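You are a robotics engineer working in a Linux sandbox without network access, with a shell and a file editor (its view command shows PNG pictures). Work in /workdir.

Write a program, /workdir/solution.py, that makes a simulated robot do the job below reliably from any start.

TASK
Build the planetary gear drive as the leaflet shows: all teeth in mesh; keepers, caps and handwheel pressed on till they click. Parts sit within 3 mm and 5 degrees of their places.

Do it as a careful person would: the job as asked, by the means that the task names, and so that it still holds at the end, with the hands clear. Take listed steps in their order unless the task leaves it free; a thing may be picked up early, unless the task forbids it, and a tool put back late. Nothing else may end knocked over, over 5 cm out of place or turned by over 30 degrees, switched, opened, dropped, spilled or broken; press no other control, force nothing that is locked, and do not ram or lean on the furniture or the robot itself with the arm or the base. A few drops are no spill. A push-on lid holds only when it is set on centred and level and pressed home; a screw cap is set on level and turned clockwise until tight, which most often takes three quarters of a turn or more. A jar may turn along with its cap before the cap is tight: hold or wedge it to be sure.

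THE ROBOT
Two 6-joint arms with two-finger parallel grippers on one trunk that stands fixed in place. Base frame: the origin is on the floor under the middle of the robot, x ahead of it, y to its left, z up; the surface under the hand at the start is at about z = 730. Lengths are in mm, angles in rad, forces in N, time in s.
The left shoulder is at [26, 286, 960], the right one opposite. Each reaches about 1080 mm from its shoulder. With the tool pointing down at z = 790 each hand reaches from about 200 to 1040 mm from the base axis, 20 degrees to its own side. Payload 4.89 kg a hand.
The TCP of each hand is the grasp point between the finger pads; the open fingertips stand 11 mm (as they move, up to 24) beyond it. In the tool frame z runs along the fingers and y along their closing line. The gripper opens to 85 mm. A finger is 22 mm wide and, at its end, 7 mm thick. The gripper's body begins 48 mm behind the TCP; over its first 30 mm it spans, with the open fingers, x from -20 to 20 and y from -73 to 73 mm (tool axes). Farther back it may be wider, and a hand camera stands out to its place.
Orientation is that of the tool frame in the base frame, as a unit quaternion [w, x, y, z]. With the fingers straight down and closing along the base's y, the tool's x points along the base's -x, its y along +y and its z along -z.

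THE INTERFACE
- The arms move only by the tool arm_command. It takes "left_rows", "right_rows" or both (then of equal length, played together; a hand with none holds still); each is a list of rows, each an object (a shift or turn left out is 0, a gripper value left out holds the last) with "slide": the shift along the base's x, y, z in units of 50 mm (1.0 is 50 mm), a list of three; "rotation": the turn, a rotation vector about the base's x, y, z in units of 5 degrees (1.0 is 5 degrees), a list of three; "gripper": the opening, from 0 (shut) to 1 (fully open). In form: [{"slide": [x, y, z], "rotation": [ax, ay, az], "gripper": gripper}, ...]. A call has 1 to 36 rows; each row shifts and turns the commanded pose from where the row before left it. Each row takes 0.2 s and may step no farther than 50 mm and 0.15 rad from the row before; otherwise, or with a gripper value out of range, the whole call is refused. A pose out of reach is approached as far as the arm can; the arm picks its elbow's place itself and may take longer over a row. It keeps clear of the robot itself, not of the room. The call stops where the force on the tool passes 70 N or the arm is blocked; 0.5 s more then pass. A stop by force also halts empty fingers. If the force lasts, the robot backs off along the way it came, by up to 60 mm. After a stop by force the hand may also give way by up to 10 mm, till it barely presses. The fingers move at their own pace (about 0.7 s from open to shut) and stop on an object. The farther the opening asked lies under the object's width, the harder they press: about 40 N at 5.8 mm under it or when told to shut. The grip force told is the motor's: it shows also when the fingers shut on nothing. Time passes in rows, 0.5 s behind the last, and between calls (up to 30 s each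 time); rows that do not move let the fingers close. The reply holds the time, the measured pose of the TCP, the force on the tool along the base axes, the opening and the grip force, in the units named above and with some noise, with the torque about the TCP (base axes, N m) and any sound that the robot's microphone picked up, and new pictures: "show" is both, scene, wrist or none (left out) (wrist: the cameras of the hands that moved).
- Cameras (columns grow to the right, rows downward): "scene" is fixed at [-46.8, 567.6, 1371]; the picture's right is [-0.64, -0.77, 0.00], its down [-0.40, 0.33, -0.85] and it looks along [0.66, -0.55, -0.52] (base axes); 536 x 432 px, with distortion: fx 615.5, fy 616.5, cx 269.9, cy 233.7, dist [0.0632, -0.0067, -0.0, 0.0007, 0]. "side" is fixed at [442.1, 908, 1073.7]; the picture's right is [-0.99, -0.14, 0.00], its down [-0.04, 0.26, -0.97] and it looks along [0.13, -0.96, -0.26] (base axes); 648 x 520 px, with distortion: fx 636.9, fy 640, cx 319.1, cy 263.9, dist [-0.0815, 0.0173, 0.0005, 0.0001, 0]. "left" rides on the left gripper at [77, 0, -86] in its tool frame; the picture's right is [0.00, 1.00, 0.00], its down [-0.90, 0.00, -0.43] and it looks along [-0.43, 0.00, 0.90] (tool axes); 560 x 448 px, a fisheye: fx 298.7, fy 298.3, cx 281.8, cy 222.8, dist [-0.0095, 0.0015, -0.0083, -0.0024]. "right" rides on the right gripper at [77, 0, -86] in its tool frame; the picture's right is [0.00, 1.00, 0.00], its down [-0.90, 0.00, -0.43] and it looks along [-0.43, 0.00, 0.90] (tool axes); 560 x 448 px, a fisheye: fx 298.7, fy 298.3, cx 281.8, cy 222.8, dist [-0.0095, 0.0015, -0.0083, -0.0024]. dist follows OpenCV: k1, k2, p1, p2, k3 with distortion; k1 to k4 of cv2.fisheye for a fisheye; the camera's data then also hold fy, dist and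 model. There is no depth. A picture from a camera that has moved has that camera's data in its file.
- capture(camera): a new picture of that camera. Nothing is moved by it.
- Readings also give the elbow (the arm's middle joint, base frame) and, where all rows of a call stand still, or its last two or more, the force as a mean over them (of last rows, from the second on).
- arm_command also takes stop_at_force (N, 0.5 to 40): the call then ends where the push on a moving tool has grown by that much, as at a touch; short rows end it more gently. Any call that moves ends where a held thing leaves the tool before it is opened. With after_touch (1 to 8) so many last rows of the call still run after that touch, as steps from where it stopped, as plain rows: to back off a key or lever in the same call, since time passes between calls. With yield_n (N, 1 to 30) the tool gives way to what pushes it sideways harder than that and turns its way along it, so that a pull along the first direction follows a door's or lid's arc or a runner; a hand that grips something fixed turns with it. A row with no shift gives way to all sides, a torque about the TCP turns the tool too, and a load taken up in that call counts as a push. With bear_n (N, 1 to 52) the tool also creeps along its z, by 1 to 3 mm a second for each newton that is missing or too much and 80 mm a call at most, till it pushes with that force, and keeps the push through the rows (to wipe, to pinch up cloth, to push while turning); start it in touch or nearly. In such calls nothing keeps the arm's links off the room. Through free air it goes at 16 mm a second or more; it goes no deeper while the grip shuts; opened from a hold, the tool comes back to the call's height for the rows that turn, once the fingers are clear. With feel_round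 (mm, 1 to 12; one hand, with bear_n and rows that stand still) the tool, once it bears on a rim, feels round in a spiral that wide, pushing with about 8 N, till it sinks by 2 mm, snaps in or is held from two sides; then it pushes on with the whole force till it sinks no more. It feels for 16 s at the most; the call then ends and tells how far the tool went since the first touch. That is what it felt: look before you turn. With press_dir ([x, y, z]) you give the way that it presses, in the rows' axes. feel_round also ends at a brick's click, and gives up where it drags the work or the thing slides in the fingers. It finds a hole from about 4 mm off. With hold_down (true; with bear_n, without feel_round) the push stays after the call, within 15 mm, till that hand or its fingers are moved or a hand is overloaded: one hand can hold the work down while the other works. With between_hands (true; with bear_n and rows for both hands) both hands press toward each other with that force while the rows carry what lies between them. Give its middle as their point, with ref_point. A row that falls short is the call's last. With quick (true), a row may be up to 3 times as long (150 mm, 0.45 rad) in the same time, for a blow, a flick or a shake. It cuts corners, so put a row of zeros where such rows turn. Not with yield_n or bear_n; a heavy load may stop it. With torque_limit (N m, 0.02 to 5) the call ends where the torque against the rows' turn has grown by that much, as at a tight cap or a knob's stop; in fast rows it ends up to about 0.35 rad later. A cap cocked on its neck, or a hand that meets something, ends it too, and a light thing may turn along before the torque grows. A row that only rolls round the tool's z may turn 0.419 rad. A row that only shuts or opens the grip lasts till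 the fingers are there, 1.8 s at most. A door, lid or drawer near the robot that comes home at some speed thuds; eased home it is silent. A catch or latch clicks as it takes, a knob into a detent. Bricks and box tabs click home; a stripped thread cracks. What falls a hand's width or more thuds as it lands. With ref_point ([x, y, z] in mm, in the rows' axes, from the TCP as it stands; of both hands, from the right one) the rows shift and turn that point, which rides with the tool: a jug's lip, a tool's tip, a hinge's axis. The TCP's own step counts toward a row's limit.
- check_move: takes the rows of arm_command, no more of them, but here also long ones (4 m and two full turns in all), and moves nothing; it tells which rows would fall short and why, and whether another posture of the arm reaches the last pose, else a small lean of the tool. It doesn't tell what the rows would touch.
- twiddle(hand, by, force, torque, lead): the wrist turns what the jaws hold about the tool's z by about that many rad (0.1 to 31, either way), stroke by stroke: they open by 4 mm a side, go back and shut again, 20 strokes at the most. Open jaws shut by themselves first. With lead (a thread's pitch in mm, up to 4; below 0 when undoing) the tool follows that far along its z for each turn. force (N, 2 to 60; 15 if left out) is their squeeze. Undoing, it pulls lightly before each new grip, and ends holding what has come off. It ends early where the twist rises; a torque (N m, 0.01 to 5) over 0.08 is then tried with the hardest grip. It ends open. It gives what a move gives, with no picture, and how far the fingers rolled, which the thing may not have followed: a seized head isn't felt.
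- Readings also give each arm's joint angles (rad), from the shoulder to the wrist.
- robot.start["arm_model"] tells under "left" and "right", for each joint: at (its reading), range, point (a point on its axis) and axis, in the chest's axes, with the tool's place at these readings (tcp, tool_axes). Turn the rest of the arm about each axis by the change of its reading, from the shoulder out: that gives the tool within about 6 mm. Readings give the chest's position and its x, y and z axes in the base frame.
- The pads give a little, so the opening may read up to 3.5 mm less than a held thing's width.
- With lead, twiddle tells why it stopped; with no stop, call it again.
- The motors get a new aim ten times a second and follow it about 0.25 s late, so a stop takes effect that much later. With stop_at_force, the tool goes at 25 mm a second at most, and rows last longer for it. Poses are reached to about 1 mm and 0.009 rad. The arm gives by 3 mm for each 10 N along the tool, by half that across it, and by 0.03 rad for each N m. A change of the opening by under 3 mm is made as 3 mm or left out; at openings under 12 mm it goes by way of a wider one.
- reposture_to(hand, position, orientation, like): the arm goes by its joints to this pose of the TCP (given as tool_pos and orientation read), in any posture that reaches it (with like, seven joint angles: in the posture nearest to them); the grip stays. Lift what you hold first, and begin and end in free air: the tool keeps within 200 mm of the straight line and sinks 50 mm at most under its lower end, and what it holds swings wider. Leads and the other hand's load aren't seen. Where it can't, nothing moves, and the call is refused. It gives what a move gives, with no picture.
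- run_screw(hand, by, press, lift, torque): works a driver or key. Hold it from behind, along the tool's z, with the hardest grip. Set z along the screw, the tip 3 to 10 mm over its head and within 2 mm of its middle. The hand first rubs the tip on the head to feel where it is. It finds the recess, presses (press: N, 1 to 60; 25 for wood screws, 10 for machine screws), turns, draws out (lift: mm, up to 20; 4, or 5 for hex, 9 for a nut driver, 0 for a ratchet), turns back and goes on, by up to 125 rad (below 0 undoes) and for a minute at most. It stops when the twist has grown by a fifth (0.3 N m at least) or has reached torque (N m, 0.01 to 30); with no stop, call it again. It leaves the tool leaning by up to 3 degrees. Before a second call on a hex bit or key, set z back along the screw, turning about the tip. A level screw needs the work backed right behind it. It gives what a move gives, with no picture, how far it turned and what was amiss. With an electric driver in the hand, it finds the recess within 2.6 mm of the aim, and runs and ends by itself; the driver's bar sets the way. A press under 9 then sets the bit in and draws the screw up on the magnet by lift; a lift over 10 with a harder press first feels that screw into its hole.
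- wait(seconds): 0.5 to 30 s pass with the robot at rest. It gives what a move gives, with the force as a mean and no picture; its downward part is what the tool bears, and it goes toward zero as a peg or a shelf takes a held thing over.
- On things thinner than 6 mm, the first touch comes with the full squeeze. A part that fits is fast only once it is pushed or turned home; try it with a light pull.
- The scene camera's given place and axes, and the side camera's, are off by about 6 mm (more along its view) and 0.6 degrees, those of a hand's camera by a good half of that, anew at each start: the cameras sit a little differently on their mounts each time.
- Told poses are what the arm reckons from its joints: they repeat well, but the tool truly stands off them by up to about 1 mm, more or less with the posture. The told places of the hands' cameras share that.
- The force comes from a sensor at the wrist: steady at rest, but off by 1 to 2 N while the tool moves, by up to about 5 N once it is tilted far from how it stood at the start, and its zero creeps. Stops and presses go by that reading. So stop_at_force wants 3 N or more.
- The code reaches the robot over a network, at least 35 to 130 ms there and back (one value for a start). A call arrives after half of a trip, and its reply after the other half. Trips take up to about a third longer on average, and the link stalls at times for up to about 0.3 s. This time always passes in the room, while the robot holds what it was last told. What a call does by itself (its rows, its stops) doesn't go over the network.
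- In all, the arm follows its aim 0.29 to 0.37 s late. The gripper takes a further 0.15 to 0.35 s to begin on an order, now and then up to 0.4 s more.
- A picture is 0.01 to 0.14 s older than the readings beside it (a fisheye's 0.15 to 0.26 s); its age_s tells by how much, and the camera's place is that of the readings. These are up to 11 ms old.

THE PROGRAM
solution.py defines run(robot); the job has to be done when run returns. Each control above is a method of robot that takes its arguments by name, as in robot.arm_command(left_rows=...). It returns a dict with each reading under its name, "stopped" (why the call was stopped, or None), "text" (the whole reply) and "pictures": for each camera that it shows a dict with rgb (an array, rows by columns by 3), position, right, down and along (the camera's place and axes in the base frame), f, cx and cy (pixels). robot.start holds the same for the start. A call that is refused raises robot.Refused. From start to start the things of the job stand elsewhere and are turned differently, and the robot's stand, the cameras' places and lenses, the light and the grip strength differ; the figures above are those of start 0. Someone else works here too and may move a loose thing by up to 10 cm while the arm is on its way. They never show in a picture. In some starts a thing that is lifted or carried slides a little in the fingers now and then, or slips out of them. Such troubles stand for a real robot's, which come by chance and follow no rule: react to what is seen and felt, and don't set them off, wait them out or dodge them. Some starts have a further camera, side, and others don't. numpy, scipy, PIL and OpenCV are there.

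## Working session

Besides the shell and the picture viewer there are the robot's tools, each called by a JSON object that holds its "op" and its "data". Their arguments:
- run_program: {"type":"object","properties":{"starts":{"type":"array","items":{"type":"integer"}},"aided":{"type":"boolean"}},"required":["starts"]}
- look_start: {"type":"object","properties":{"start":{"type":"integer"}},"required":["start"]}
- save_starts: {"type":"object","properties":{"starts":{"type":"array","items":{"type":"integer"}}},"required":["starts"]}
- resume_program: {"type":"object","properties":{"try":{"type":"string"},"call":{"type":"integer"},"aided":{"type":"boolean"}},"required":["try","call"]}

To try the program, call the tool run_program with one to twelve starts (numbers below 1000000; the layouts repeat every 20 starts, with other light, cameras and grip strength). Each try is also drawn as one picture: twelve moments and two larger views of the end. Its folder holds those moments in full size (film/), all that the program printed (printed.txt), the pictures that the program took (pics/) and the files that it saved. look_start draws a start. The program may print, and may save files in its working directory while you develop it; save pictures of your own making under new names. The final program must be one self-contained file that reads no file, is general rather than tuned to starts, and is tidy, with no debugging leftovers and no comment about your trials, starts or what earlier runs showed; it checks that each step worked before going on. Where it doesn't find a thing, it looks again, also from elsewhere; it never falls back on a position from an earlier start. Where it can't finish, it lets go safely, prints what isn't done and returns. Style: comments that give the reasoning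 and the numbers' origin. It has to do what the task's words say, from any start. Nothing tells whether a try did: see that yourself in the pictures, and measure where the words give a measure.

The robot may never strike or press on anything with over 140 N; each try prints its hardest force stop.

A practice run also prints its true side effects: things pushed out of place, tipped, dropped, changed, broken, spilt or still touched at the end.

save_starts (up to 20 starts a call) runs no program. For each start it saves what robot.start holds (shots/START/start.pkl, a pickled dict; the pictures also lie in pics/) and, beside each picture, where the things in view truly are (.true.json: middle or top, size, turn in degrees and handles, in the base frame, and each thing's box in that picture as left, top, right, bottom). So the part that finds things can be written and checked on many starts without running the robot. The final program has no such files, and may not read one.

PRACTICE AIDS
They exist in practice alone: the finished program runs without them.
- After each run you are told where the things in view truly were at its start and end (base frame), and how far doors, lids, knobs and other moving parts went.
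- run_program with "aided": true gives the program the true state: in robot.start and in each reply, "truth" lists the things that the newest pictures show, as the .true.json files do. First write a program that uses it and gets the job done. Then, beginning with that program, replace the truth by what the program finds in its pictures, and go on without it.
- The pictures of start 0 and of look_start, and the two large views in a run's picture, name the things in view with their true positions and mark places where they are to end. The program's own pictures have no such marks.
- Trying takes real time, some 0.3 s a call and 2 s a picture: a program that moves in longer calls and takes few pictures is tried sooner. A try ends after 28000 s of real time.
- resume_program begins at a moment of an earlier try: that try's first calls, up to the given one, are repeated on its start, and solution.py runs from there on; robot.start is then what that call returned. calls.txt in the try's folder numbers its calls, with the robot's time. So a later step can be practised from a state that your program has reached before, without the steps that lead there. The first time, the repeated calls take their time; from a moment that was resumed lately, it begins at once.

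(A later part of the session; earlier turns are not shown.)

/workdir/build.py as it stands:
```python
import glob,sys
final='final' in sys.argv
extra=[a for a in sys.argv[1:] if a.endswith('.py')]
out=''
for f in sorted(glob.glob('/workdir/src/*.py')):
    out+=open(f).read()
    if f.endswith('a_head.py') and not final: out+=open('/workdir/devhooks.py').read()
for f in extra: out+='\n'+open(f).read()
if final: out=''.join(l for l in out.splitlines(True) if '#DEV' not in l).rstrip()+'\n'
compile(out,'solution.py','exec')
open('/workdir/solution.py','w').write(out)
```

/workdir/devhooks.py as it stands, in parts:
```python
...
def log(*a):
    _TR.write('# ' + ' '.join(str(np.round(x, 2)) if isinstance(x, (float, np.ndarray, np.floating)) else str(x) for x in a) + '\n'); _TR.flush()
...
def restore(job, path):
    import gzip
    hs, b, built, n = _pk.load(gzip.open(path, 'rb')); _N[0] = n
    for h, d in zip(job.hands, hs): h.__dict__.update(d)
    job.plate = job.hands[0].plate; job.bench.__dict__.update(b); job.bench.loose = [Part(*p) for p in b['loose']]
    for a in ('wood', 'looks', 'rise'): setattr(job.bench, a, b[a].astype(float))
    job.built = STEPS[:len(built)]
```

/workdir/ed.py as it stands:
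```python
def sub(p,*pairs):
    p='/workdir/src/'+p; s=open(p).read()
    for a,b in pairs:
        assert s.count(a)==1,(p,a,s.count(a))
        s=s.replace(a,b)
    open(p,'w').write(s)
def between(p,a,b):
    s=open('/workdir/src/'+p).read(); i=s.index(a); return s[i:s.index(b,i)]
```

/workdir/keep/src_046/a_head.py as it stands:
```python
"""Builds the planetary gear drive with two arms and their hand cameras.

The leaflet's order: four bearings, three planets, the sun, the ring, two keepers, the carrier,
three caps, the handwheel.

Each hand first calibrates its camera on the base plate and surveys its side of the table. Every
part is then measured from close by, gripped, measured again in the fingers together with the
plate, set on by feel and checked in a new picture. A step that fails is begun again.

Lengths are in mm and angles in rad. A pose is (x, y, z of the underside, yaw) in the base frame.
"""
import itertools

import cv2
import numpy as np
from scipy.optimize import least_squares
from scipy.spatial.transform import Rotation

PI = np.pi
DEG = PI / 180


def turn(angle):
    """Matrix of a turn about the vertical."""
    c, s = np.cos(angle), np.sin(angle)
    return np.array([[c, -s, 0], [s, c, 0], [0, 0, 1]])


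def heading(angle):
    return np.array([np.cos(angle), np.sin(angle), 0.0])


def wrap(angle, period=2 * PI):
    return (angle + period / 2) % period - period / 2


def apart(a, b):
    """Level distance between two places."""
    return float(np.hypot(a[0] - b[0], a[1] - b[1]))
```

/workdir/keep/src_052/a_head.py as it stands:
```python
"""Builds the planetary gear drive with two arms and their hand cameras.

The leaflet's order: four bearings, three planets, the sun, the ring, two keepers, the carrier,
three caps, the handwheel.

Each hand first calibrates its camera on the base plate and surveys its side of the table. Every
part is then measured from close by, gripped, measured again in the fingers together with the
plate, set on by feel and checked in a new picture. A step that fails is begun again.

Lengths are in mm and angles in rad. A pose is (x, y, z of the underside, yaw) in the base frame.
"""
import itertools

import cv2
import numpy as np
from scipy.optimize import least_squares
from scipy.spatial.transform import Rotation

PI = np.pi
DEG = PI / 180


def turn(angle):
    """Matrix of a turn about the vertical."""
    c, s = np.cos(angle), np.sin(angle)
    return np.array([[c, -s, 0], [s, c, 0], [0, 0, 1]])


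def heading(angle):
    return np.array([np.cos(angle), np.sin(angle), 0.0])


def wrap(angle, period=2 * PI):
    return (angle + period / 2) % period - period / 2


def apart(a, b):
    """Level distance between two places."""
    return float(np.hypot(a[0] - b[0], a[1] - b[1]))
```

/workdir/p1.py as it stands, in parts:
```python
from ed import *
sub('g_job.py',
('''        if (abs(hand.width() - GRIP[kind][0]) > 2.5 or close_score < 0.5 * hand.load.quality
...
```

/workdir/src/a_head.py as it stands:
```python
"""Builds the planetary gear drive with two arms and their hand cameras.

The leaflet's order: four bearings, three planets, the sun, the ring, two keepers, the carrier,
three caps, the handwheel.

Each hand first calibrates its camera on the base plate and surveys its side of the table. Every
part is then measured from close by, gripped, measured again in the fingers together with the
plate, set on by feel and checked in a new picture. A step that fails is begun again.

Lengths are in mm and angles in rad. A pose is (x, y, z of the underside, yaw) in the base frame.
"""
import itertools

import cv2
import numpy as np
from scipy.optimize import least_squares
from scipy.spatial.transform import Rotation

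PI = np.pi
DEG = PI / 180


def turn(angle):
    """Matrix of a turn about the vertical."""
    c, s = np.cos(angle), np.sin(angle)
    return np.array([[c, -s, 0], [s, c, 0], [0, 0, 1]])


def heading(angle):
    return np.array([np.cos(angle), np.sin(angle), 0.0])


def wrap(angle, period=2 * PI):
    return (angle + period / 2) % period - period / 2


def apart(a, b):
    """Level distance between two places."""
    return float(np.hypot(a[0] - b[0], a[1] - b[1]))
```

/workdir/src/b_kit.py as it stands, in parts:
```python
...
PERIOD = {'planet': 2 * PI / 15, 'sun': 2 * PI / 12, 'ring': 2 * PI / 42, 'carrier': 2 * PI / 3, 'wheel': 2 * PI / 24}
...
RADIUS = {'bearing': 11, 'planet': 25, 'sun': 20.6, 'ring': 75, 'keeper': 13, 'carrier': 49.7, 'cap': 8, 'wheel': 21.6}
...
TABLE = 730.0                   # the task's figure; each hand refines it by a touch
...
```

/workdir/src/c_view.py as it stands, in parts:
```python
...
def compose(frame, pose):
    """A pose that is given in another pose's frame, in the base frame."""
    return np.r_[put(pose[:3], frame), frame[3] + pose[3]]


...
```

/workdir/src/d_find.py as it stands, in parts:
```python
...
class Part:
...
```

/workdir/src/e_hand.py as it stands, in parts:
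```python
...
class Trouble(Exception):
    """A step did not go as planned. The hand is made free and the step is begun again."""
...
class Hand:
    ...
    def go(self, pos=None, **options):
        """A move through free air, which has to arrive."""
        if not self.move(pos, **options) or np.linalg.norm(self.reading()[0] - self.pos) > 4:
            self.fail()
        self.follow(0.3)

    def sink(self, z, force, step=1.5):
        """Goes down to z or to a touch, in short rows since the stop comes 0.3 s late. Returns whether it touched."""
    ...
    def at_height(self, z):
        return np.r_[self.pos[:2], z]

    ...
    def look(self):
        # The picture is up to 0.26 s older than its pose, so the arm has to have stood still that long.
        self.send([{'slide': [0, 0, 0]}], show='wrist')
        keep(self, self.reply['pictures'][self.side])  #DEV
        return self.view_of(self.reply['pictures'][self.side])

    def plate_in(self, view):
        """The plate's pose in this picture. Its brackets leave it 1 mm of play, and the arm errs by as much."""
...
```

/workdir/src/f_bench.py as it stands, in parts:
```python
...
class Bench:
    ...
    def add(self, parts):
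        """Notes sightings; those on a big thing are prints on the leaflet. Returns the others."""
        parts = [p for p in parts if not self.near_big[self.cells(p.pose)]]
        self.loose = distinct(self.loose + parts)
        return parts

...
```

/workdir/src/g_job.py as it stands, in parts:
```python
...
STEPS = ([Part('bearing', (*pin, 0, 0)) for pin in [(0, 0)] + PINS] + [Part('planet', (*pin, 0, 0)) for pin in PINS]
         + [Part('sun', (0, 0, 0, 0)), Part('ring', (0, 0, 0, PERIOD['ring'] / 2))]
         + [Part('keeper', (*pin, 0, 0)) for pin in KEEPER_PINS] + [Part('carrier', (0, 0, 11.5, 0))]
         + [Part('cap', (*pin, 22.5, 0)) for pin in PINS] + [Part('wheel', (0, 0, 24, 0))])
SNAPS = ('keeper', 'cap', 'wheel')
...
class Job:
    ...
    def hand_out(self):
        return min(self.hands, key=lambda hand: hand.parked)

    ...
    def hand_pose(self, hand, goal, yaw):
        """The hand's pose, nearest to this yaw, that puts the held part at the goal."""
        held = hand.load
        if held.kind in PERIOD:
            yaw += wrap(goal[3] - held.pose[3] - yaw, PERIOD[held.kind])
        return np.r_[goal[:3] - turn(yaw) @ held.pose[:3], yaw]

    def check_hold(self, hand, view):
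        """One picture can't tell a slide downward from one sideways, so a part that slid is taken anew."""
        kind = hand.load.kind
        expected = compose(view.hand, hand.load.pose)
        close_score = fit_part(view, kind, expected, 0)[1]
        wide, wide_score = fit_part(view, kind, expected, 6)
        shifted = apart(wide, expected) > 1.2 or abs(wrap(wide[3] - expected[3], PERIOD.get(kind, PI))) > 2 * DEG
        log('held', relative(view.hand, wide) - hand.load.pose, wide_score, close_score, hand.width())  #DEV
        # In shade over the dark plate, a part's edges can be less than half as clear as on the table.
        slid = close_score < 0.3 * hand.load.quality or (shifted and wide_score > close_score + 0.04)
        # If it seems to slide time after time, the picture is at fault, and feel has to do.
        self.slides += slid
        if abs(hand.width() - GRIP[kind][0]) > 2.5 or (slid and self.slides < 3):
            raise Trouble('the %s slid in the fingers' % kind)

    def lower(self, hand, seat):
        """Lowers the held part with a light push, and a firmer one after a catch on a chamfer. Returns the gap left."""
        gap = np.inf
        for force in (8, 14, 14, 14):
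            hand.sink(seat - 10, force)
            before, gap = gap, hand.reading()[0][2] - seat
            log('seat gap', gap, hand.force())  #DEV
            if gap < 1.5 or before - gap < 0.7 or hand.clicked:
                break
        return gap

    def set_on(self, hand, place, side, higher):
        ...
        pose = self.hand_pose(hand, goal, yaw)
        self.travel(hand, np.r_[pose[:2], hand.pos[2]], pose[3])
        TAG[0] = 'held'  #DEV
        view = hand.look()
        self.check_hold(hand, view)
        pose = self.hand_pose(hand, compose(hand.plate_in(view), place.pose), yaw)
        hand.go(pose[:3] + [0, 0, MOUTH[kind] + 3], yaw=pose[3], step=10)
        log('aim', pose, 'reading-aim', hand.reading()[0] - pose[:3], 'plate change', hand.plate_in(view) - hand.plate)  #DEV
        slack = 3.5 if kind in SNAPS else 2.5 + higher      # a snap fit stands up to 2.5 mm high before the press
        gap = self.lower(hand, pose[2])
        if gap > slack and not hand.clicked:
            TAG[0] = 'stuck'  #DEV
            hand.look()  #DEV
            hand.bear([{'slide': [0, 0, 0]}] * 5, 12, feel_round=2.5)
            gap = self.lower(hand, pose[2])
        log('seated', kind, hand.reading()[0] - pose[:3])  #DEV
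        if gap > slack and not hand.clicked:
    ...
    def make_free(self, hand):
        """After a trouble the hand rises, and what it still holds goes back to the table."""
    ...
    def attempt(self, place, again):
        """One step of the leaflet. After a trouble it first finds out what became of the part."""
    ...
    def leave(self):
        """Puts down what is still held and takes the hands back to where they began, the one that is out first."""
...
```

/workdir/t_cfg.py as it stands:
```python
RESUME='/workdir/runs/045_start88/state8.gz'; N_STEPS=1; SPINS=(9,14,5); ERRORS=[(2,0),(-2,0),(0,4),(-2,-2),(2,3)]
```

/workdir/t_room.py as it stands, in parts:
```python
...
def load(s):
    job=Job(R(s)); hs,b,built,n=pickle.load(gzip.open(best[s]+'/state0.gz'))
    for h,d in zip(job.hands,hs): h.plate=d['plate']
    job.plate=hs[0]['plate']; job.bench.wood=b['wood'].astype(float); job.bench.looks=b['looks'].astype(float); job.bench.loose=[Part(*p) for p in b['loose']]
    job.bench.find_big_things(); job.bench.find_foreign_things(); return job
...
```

View /workdir/v/b.png

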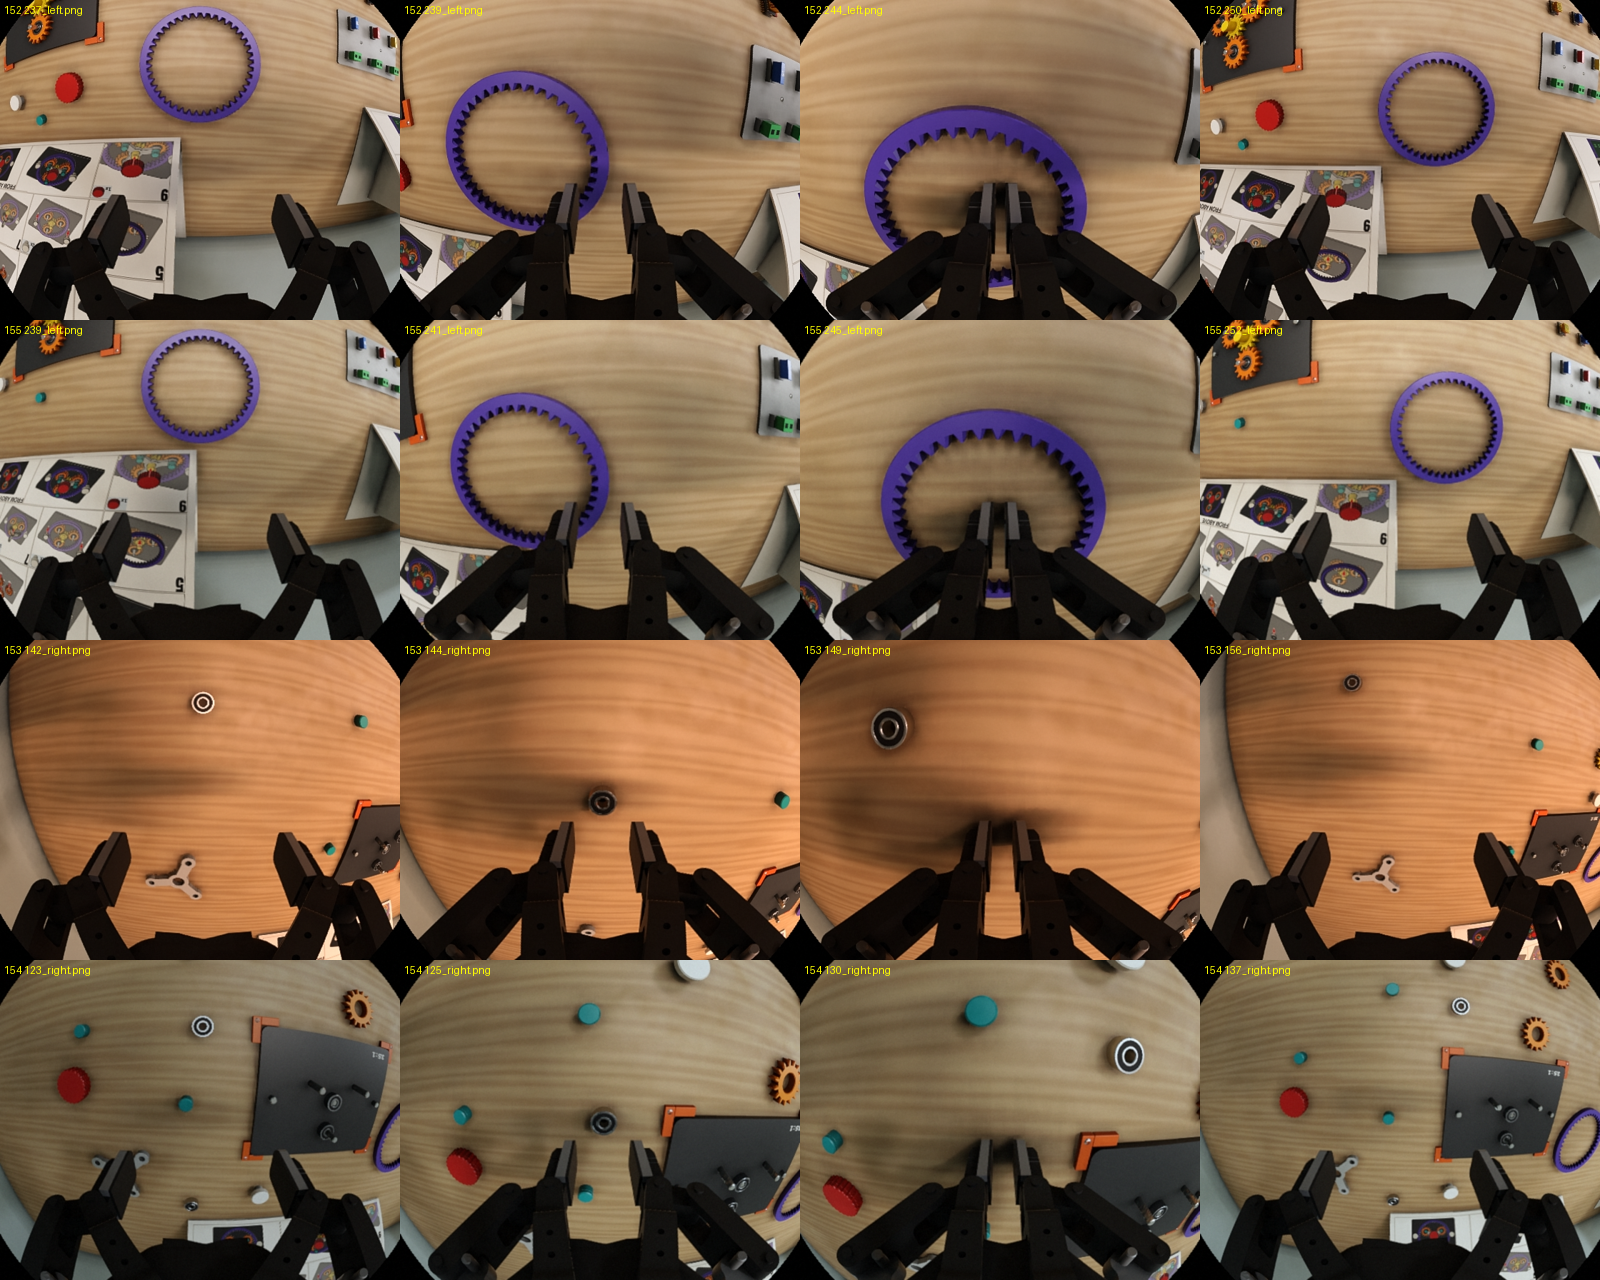

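```bash
cd /workdir && python3 - <<'E'
from ed import *
sub('g_job.py',
('''        shifted = apart(wide, expected) > 1.2 or abs(wrap(wide[3] - expected[3], PERIOD.get(kind, PI))) > 2 * DEG
''','''        # A turn counts by how far it moves the rim; on the small parts that limit comes to 2 degrees.
        turned = abs(wrap(wide[3] - expected[3], PERIOD.get(kind, PI))) * max(RADIUS[kind], 35)
        shifted = max(apart(wide, expected), turned) > 1.2
'''),
('''        slack = 3.5 if kind in SNAPS''','''        if kind == 'ring':
            self.true_up(hand, place)
        slack = 3.5 if kind in SNAPS'''),
('''    def lower(self, hand, seat):''','''    def true_up(self, hand, place):
        """Takes out what the arm missed its aim by: 0.009 rad at the pads is 1.2 mm at the ring's far side."""
        view = hand.look()
        self.check_hold(hand, view)
        miss = self.hand_pose(hand, compose(hand.plate_in(view), place.pose), hand.yaw) - view.hand
        log('miss', miss[:2], np.degrees(miss[3]))  #DEV
        hand.go(hand.pos + [*miss[:2], 0], yaw=hand.yaw + miss[3])

    def lower(self, hand, seat):'''))
E
cat > t_true.py <<'E'
_true, _lower = Job.true_up, Job.lower
COUNT = [0]
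def _maybe(self, hand, place):
    COUNT[0] += 1; self.aim = place
    if COUNT[0] % 2: _true(self, hand, place)
Job.true_up = _maybe
def _measure(self, hand, seat):
    """Stops 1 mm short of the planets and measures there."""
    hand.go(hand.at_height(seat + 19), step=2)
    hand.sink(seat + 13.5, 8)
    view = hand.look()
    goal = compose(hand.plate_in(view), self.aim.pose); ring = compose(view.hand, hand.load.pose)
    d = ring - goal; a = wrap(d[3], PERIOD['ring'])
    tang = [d[:2] @ heading(w + PI / 2)[:2] + 63 * a for w in (0, 2 * PI / 3, -2 * PI / 3)]
    log('RESULT', 'with   ' if COUNT[0] % 2 else 'without', d[:2], np.degrees(a), 'worst tooth', np.abs(tang).max())
    raise Trouble('x')
Job.lower = _measure
def run(robot):
    job = Job(robot); restore(job, RESUME)
    job.last_seen = job.plate
    for k in range(8):
        try:
            job.attempt(STEPS[8], False)
        except Trouble as t:
            if str(t) != 'x': log('TROUBLE', t)
            hand = job.hand_out(); job.make_free(hand)
            job.bench.add([Part('ring', np.r_[job.last_seen[:2], TABLE, job.last_seen[3]], 1.0)])
    job.leave()
E
echo "RESUME='/workdir/runs/045_start90/state8.gz'" > t_cfg.py; python3 build.py t_true.py t_cfg.py
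```

```text
(no output)
```

{"op": "resume_program", "data": {"try": "045_start90", "call": 198}}

```text
start 90: the program ran to its end; ended at 773 s after 195 calls; force stops 0; side effects: none; picture: runs/053_start90/film.png
truly, at the start (base frame, mm): ball bearing middle [883.0, -69.0, 735.0], turned -127.0 degrees; ball bearing middle [480.0, -333.0, 735.0], turned -142.0 degrees; ball bearing middle [481.0, -75.0, 735.0], turned 17.0 degrees; ball bearing middle [671.0, -343.0, 735.0], turned 36.0 degrees; planet gear middle [695.0, 235.0, 736.0], turned 146.0 degrees; planet gear middle [595.0, 39.0, 736.0], turned -143.0 degrees; planet gear middle [682.0, 99.0, 736.0], turned -156.0 degrees; sun gear middle [886.0, -147.0, 747.0], turned -158.0 degrees; ring gear middle [866.0, 125.0, 736.0], turned -90.0 degrees; planet carrier middle [824.0, -266.0, 735.0], turned 1.0 degrees; pin cap middle [902.0, -244.0, 736.0], turned 51.0 degrees; pin cap middle [572.0, -498.0, 736.0], turned 77.0 degrees; pin cap middle [631.0, -434.0, 736.0], turned -35.0 degrees; ribbed handwheel middle [761.0, -491.0, 738.0], turned 14.0 degrees; ring keeper middle [752.0, 55.0, 740.0], turned 99.0 degrees; ring keeper middle [923.0, -338.0, 740.0], turned 140.0 degrees
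truly, at the end (base frame, mm): ball bearing middle [705.0, -124.0, 743.0], turned -115.0 degrees; ball bearing middle [705.0, -54.0, 743.0], turned 7.0 degrees; ball bearing middle [766.0, -89.0, 743.0], turned 35.0 degrees; planet gear middle [766.0, -89.0, 744.0], turned 143.0 degrees; planet gear middle [705.0, -125.0, 744.0], turned -121.0 degrees; planet gear middle [704.0, -54.0, 744.0], turned -168.0 degrees; sun gear middle [725.0, -89.0, 755.0], turned -148.0 degrees; ring gear middle [869.0, 126.0, 736.0], turned -87.0 degrees; planet carrier middle [824.0, -266.0, 735.0], turned 1.0 degrees; pin cap middle [902.0, -244.0, 736.0], turned 51.0 degrees; pin cap middle [572.0, -498.0, 736.0], turned 77.0 degrees; pin cap middle [631.0, -434.0, 736.0], turned -35.0 degrees; ribbed handwheel middle [761.0, -491.0, 738.0], turned 14.0 degrees; ring keeper middle [752.0, 55.0, 740.0], turned 99.0 degrees; ring keeper middle [923.0, -338.0, 740.0], turned 140.0 degrees; gear drive base middle [725.0, -89.0, 750.0], turned -90.0 degrees
```

```bash
cd /workdir && grep -E "^# (RESULT|miss|TROUBLE)" runs/053_start90/trace.txt | cut -c1-120; echo "RESUME='/workdir/runs/045_start73/state8.gz'" > t_cfg.py; python3 build.py t_true.py t_cfg.py
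```

```text
# miss [0.27 0.05] -0.03
# RESULT with    [0.02 0.2 ] 0.04 worst tooth 0.24
# RESULT without [-0.25  0.12] -0.29 worst tooth 0.59
# miss [ 0.39 -0.13] -0.09
# RESULT with    [-0.47  0.25] -0.38 worst tooth 0.96
# RESULT without [-0.96  0.14] -0.03 worst tooth 0.94
# miss [ 0.41 -0.25] -0.11
# RESULT with    [-0.65  0.27] -0.23 worst tooth 0.95
# RESULT without [-0.34  0.19] 0.0 worst tooth 0.39
# miss [0.79 0.12] -0.08
# RESULT with    [ 0.2  -0.31] 0.07 worst tooth 0.41
# RESULT without [-0.08  0.33] 0.17 worst tooth 0.51
```

{"op": "resume_program", "data": {"try": "045_start73", "call": 211}}

```text
start 73: the program ran to its end; ended at 675 s after 145 calls; force stops 0; side effects: none; picture: runs/054_start73/film.png
truly, at the start (base frame, mm): ball bearing middle [618.0, -189.0, 735.0], turned 110.0 degrees; ball bearing middle [427.0, -319.0, 735.0], turned -34.0 degrees; ball bearing middle [520.0, -299.0, 735.0], turned -60.0 degrees; ball bearing middle [598.0, -241.0, 735.0], turned 150.0 degrees; planet gear middle [576.0, 178.0, 736.0], turned -84.0 degrees; planet gear middle [337.0, 141.0, 736.0], turned 9.0 degrees; planet gear middle [500.0, 247.0, 736.0], turned 25.0 degrees; sun gear middle [431.0, 48.0, 747.0], turned 150.0 degrees; ring gear middle [704.0, 238.0, 736.0], turned 96.0 degrees; planet carrier middle [670.0, -349.0, 735.0], turned -53.0 degrees; pin cap middle [427.0, -126.0, 736.0], turned 38.0 degrees; pin cap middle [814.0, -49.0, 736.0], turned -82.0 degrees; pin cap middle [615.0, -129.0, 736.0], turned -24.0 degrees; ribbed handwheel middle [784.0, 23.0, 738.0], turned -86.0 degrees; ring keeper middle [510.0, 56.0, 740.0], turned 90.0 degrees; ring keeper middle [743.0, -110.0, 740.0], turned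 -71.0 degrees
truly, at the end (base frame, mm): ball bearing middle [605.0, 46.0, 743.0], turned 101.0 degrees; ball bearing middle [605.0, -25.0, 743.0], turned -19.0 degrees; ball bearing middle [625.0, 10.0, 743.0], turned -60.0 degrees; ball bearing middle [666.0, 10.0, 743.0], turned 150.0 degrees; planet gear middle [606.0, -24.0, 751.0], turned -47.0 degrees; planet gear middle [667.0, 10.0, 744.0], turned 1.0 degrees; planet gear middle [606.0, 46.0, 744.0], turned 1.0 degrees; sun gear middle [625.0, 10.0, 768.0], turned 150.0 degrees; ring gear middle [706.0, 249.0, 736.0], turned 101.0 degrees; planet carrier middle [670.0, -349.0, 735.0], turned -53.0 degrees; pin cap middle [427.0, -126.0, 736.0], turned 38.0 degrees; pin cap middle [814.0, -49.0, 736.0], turned -82.0 degrees; pin cap middle [615.0, -129.0, 736.0], turned -24.0 degrees; ribbed handwheel middle [784.0, 23.0, 738.0], turned -86.0 degrees; ring keeper middle [510.0, 56.0, 740.0], turned 90.0 degrees; ring keeper middle [743.0, -110.0, 740.0], turned -71.0 degrees
```

```bash
cd /workdir && grep -E "^# (RESULT|miss|TROUBLE)" runs/054_start73/trace.txt | cut -c1-120
```

```text
# TROUBLE the left arm: it fell short
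# miss [ 0.1  -0.07] 0.01
# RESULT with    [0.16 0.24] 0.0 worst tooth 0.26
# TROUBLE the left arm: stopped in row 5 (left hand): the held thing left the tool; the commanded pose is now the measur
# RESULT without [0.25 0.01] -0.03 worst tooth 0.25
# miss [-0.6   0.62] -0.03
# RESULT with    [0.14 0.02] 0.06 worst tooth 0.17
# RESULT without [ 0.61 -1.04] 0.3 worst tooth 1.37
# TROUBLE the ring slid in the fingers
# TROUBLE the left arm: stopped in row 5 (left hand): the held thing left the tool; the commanded pose is now the measur
```

```bash
cd /workdir && ls && ls keep && wc -l src/*.py && diff -r keep/src_052 src
```

```text
build.py
cal0.pkl
cal0.py
cam.py
dev.py
devhooks.py
ed.py
fit0.py
kb.pkl
keep
ld6.py
maps.py
mont.py
p1.py
pics
plates.pkl
runs
sheet.py
shots
solution.py
src
st.sh
start0
t_cap.py
t_cap2.py
t_cases.py
t_catch.py
t_catch2.py
t_cfg.py
t_det.py
t_det2.py
t_dr.py
t_drop.py
t_fake.py
t_fit.py
t_held.py
t_hole.py
t_kb.py
t_mos.py
t_pl.py
t_pl2.py
t_pl3.py
t_pocket.py
t_q.py
t_reach.py
t_res.py
t_res2.py
t_res3.py
t_res_at.py
t_ring6.py
t_ringoff.py
t_room.py
t_rz.py
t_sits.py
t_skip.py
t_sl.py
t_slip.py
t_survey.py
t_tilt.py
t_tilt2.py
t_true.py
t_under.py
t_virt.py
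t_w.py
t_w2.py
t_walls.py
tr.sh
v
final_013.py
final_026.py
final_027.py
final_041.py
final_046.py
final_052.py
src_013
src_014
src_021
src_025
src_026
src_027
src_031
src_036
src_040
src_041
src_046
src_052
src_pre_stray
   41 src/a_head.py
   83 src/b_kit.py
  251 src/c_view.py
  161 src/d_find.py
  166 src/d_stray.py
  224 src/e_hand.py
   77 src/f_bench.py
  701 src/g_job.py
 1704 total
diff -r keep/src_052/g_job.py src/g_job.py
501c501,503
<         shifted = apart(wide, expected) > 1.2 or abs(wrap(wide[3] - expected[3], PERIOD.get(kind, PI))) > 2 * DEG
---
>         # A turn counts by how far it moves the rim; on the small parts that limit comes to 2 degrees.
>         turned = abs(wrap(wide[3] - expected[3], PERIOD.get(kind, PI))) * max(RADIUS[kind], 35)
>         shifted = max(apart(wide, expected), turned) > 1.2
509a512,519
>     def true_up(self, hand, place):
>         """Takes out what the arm missed its aim by: 0.009 rad at the pads is 1.2 mm at the ring's far side."""
>         view = hand.look()
>         self.check_hold(hand, view)
>         miss = self.hand_pose(hand, compose(hand.plate_in(view), place.pose), hand.yaw) - view.hand
>         log('miss', miss[:2], np.degrees(miss[3]))  #DEV
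>         hand.go(hand.pos + [*miss[:2], 0], yaw=hand.yaw + miss[3])
> 
532a543,544
>         if kind == 'ring':
>             self.true_up(hand, place)
```

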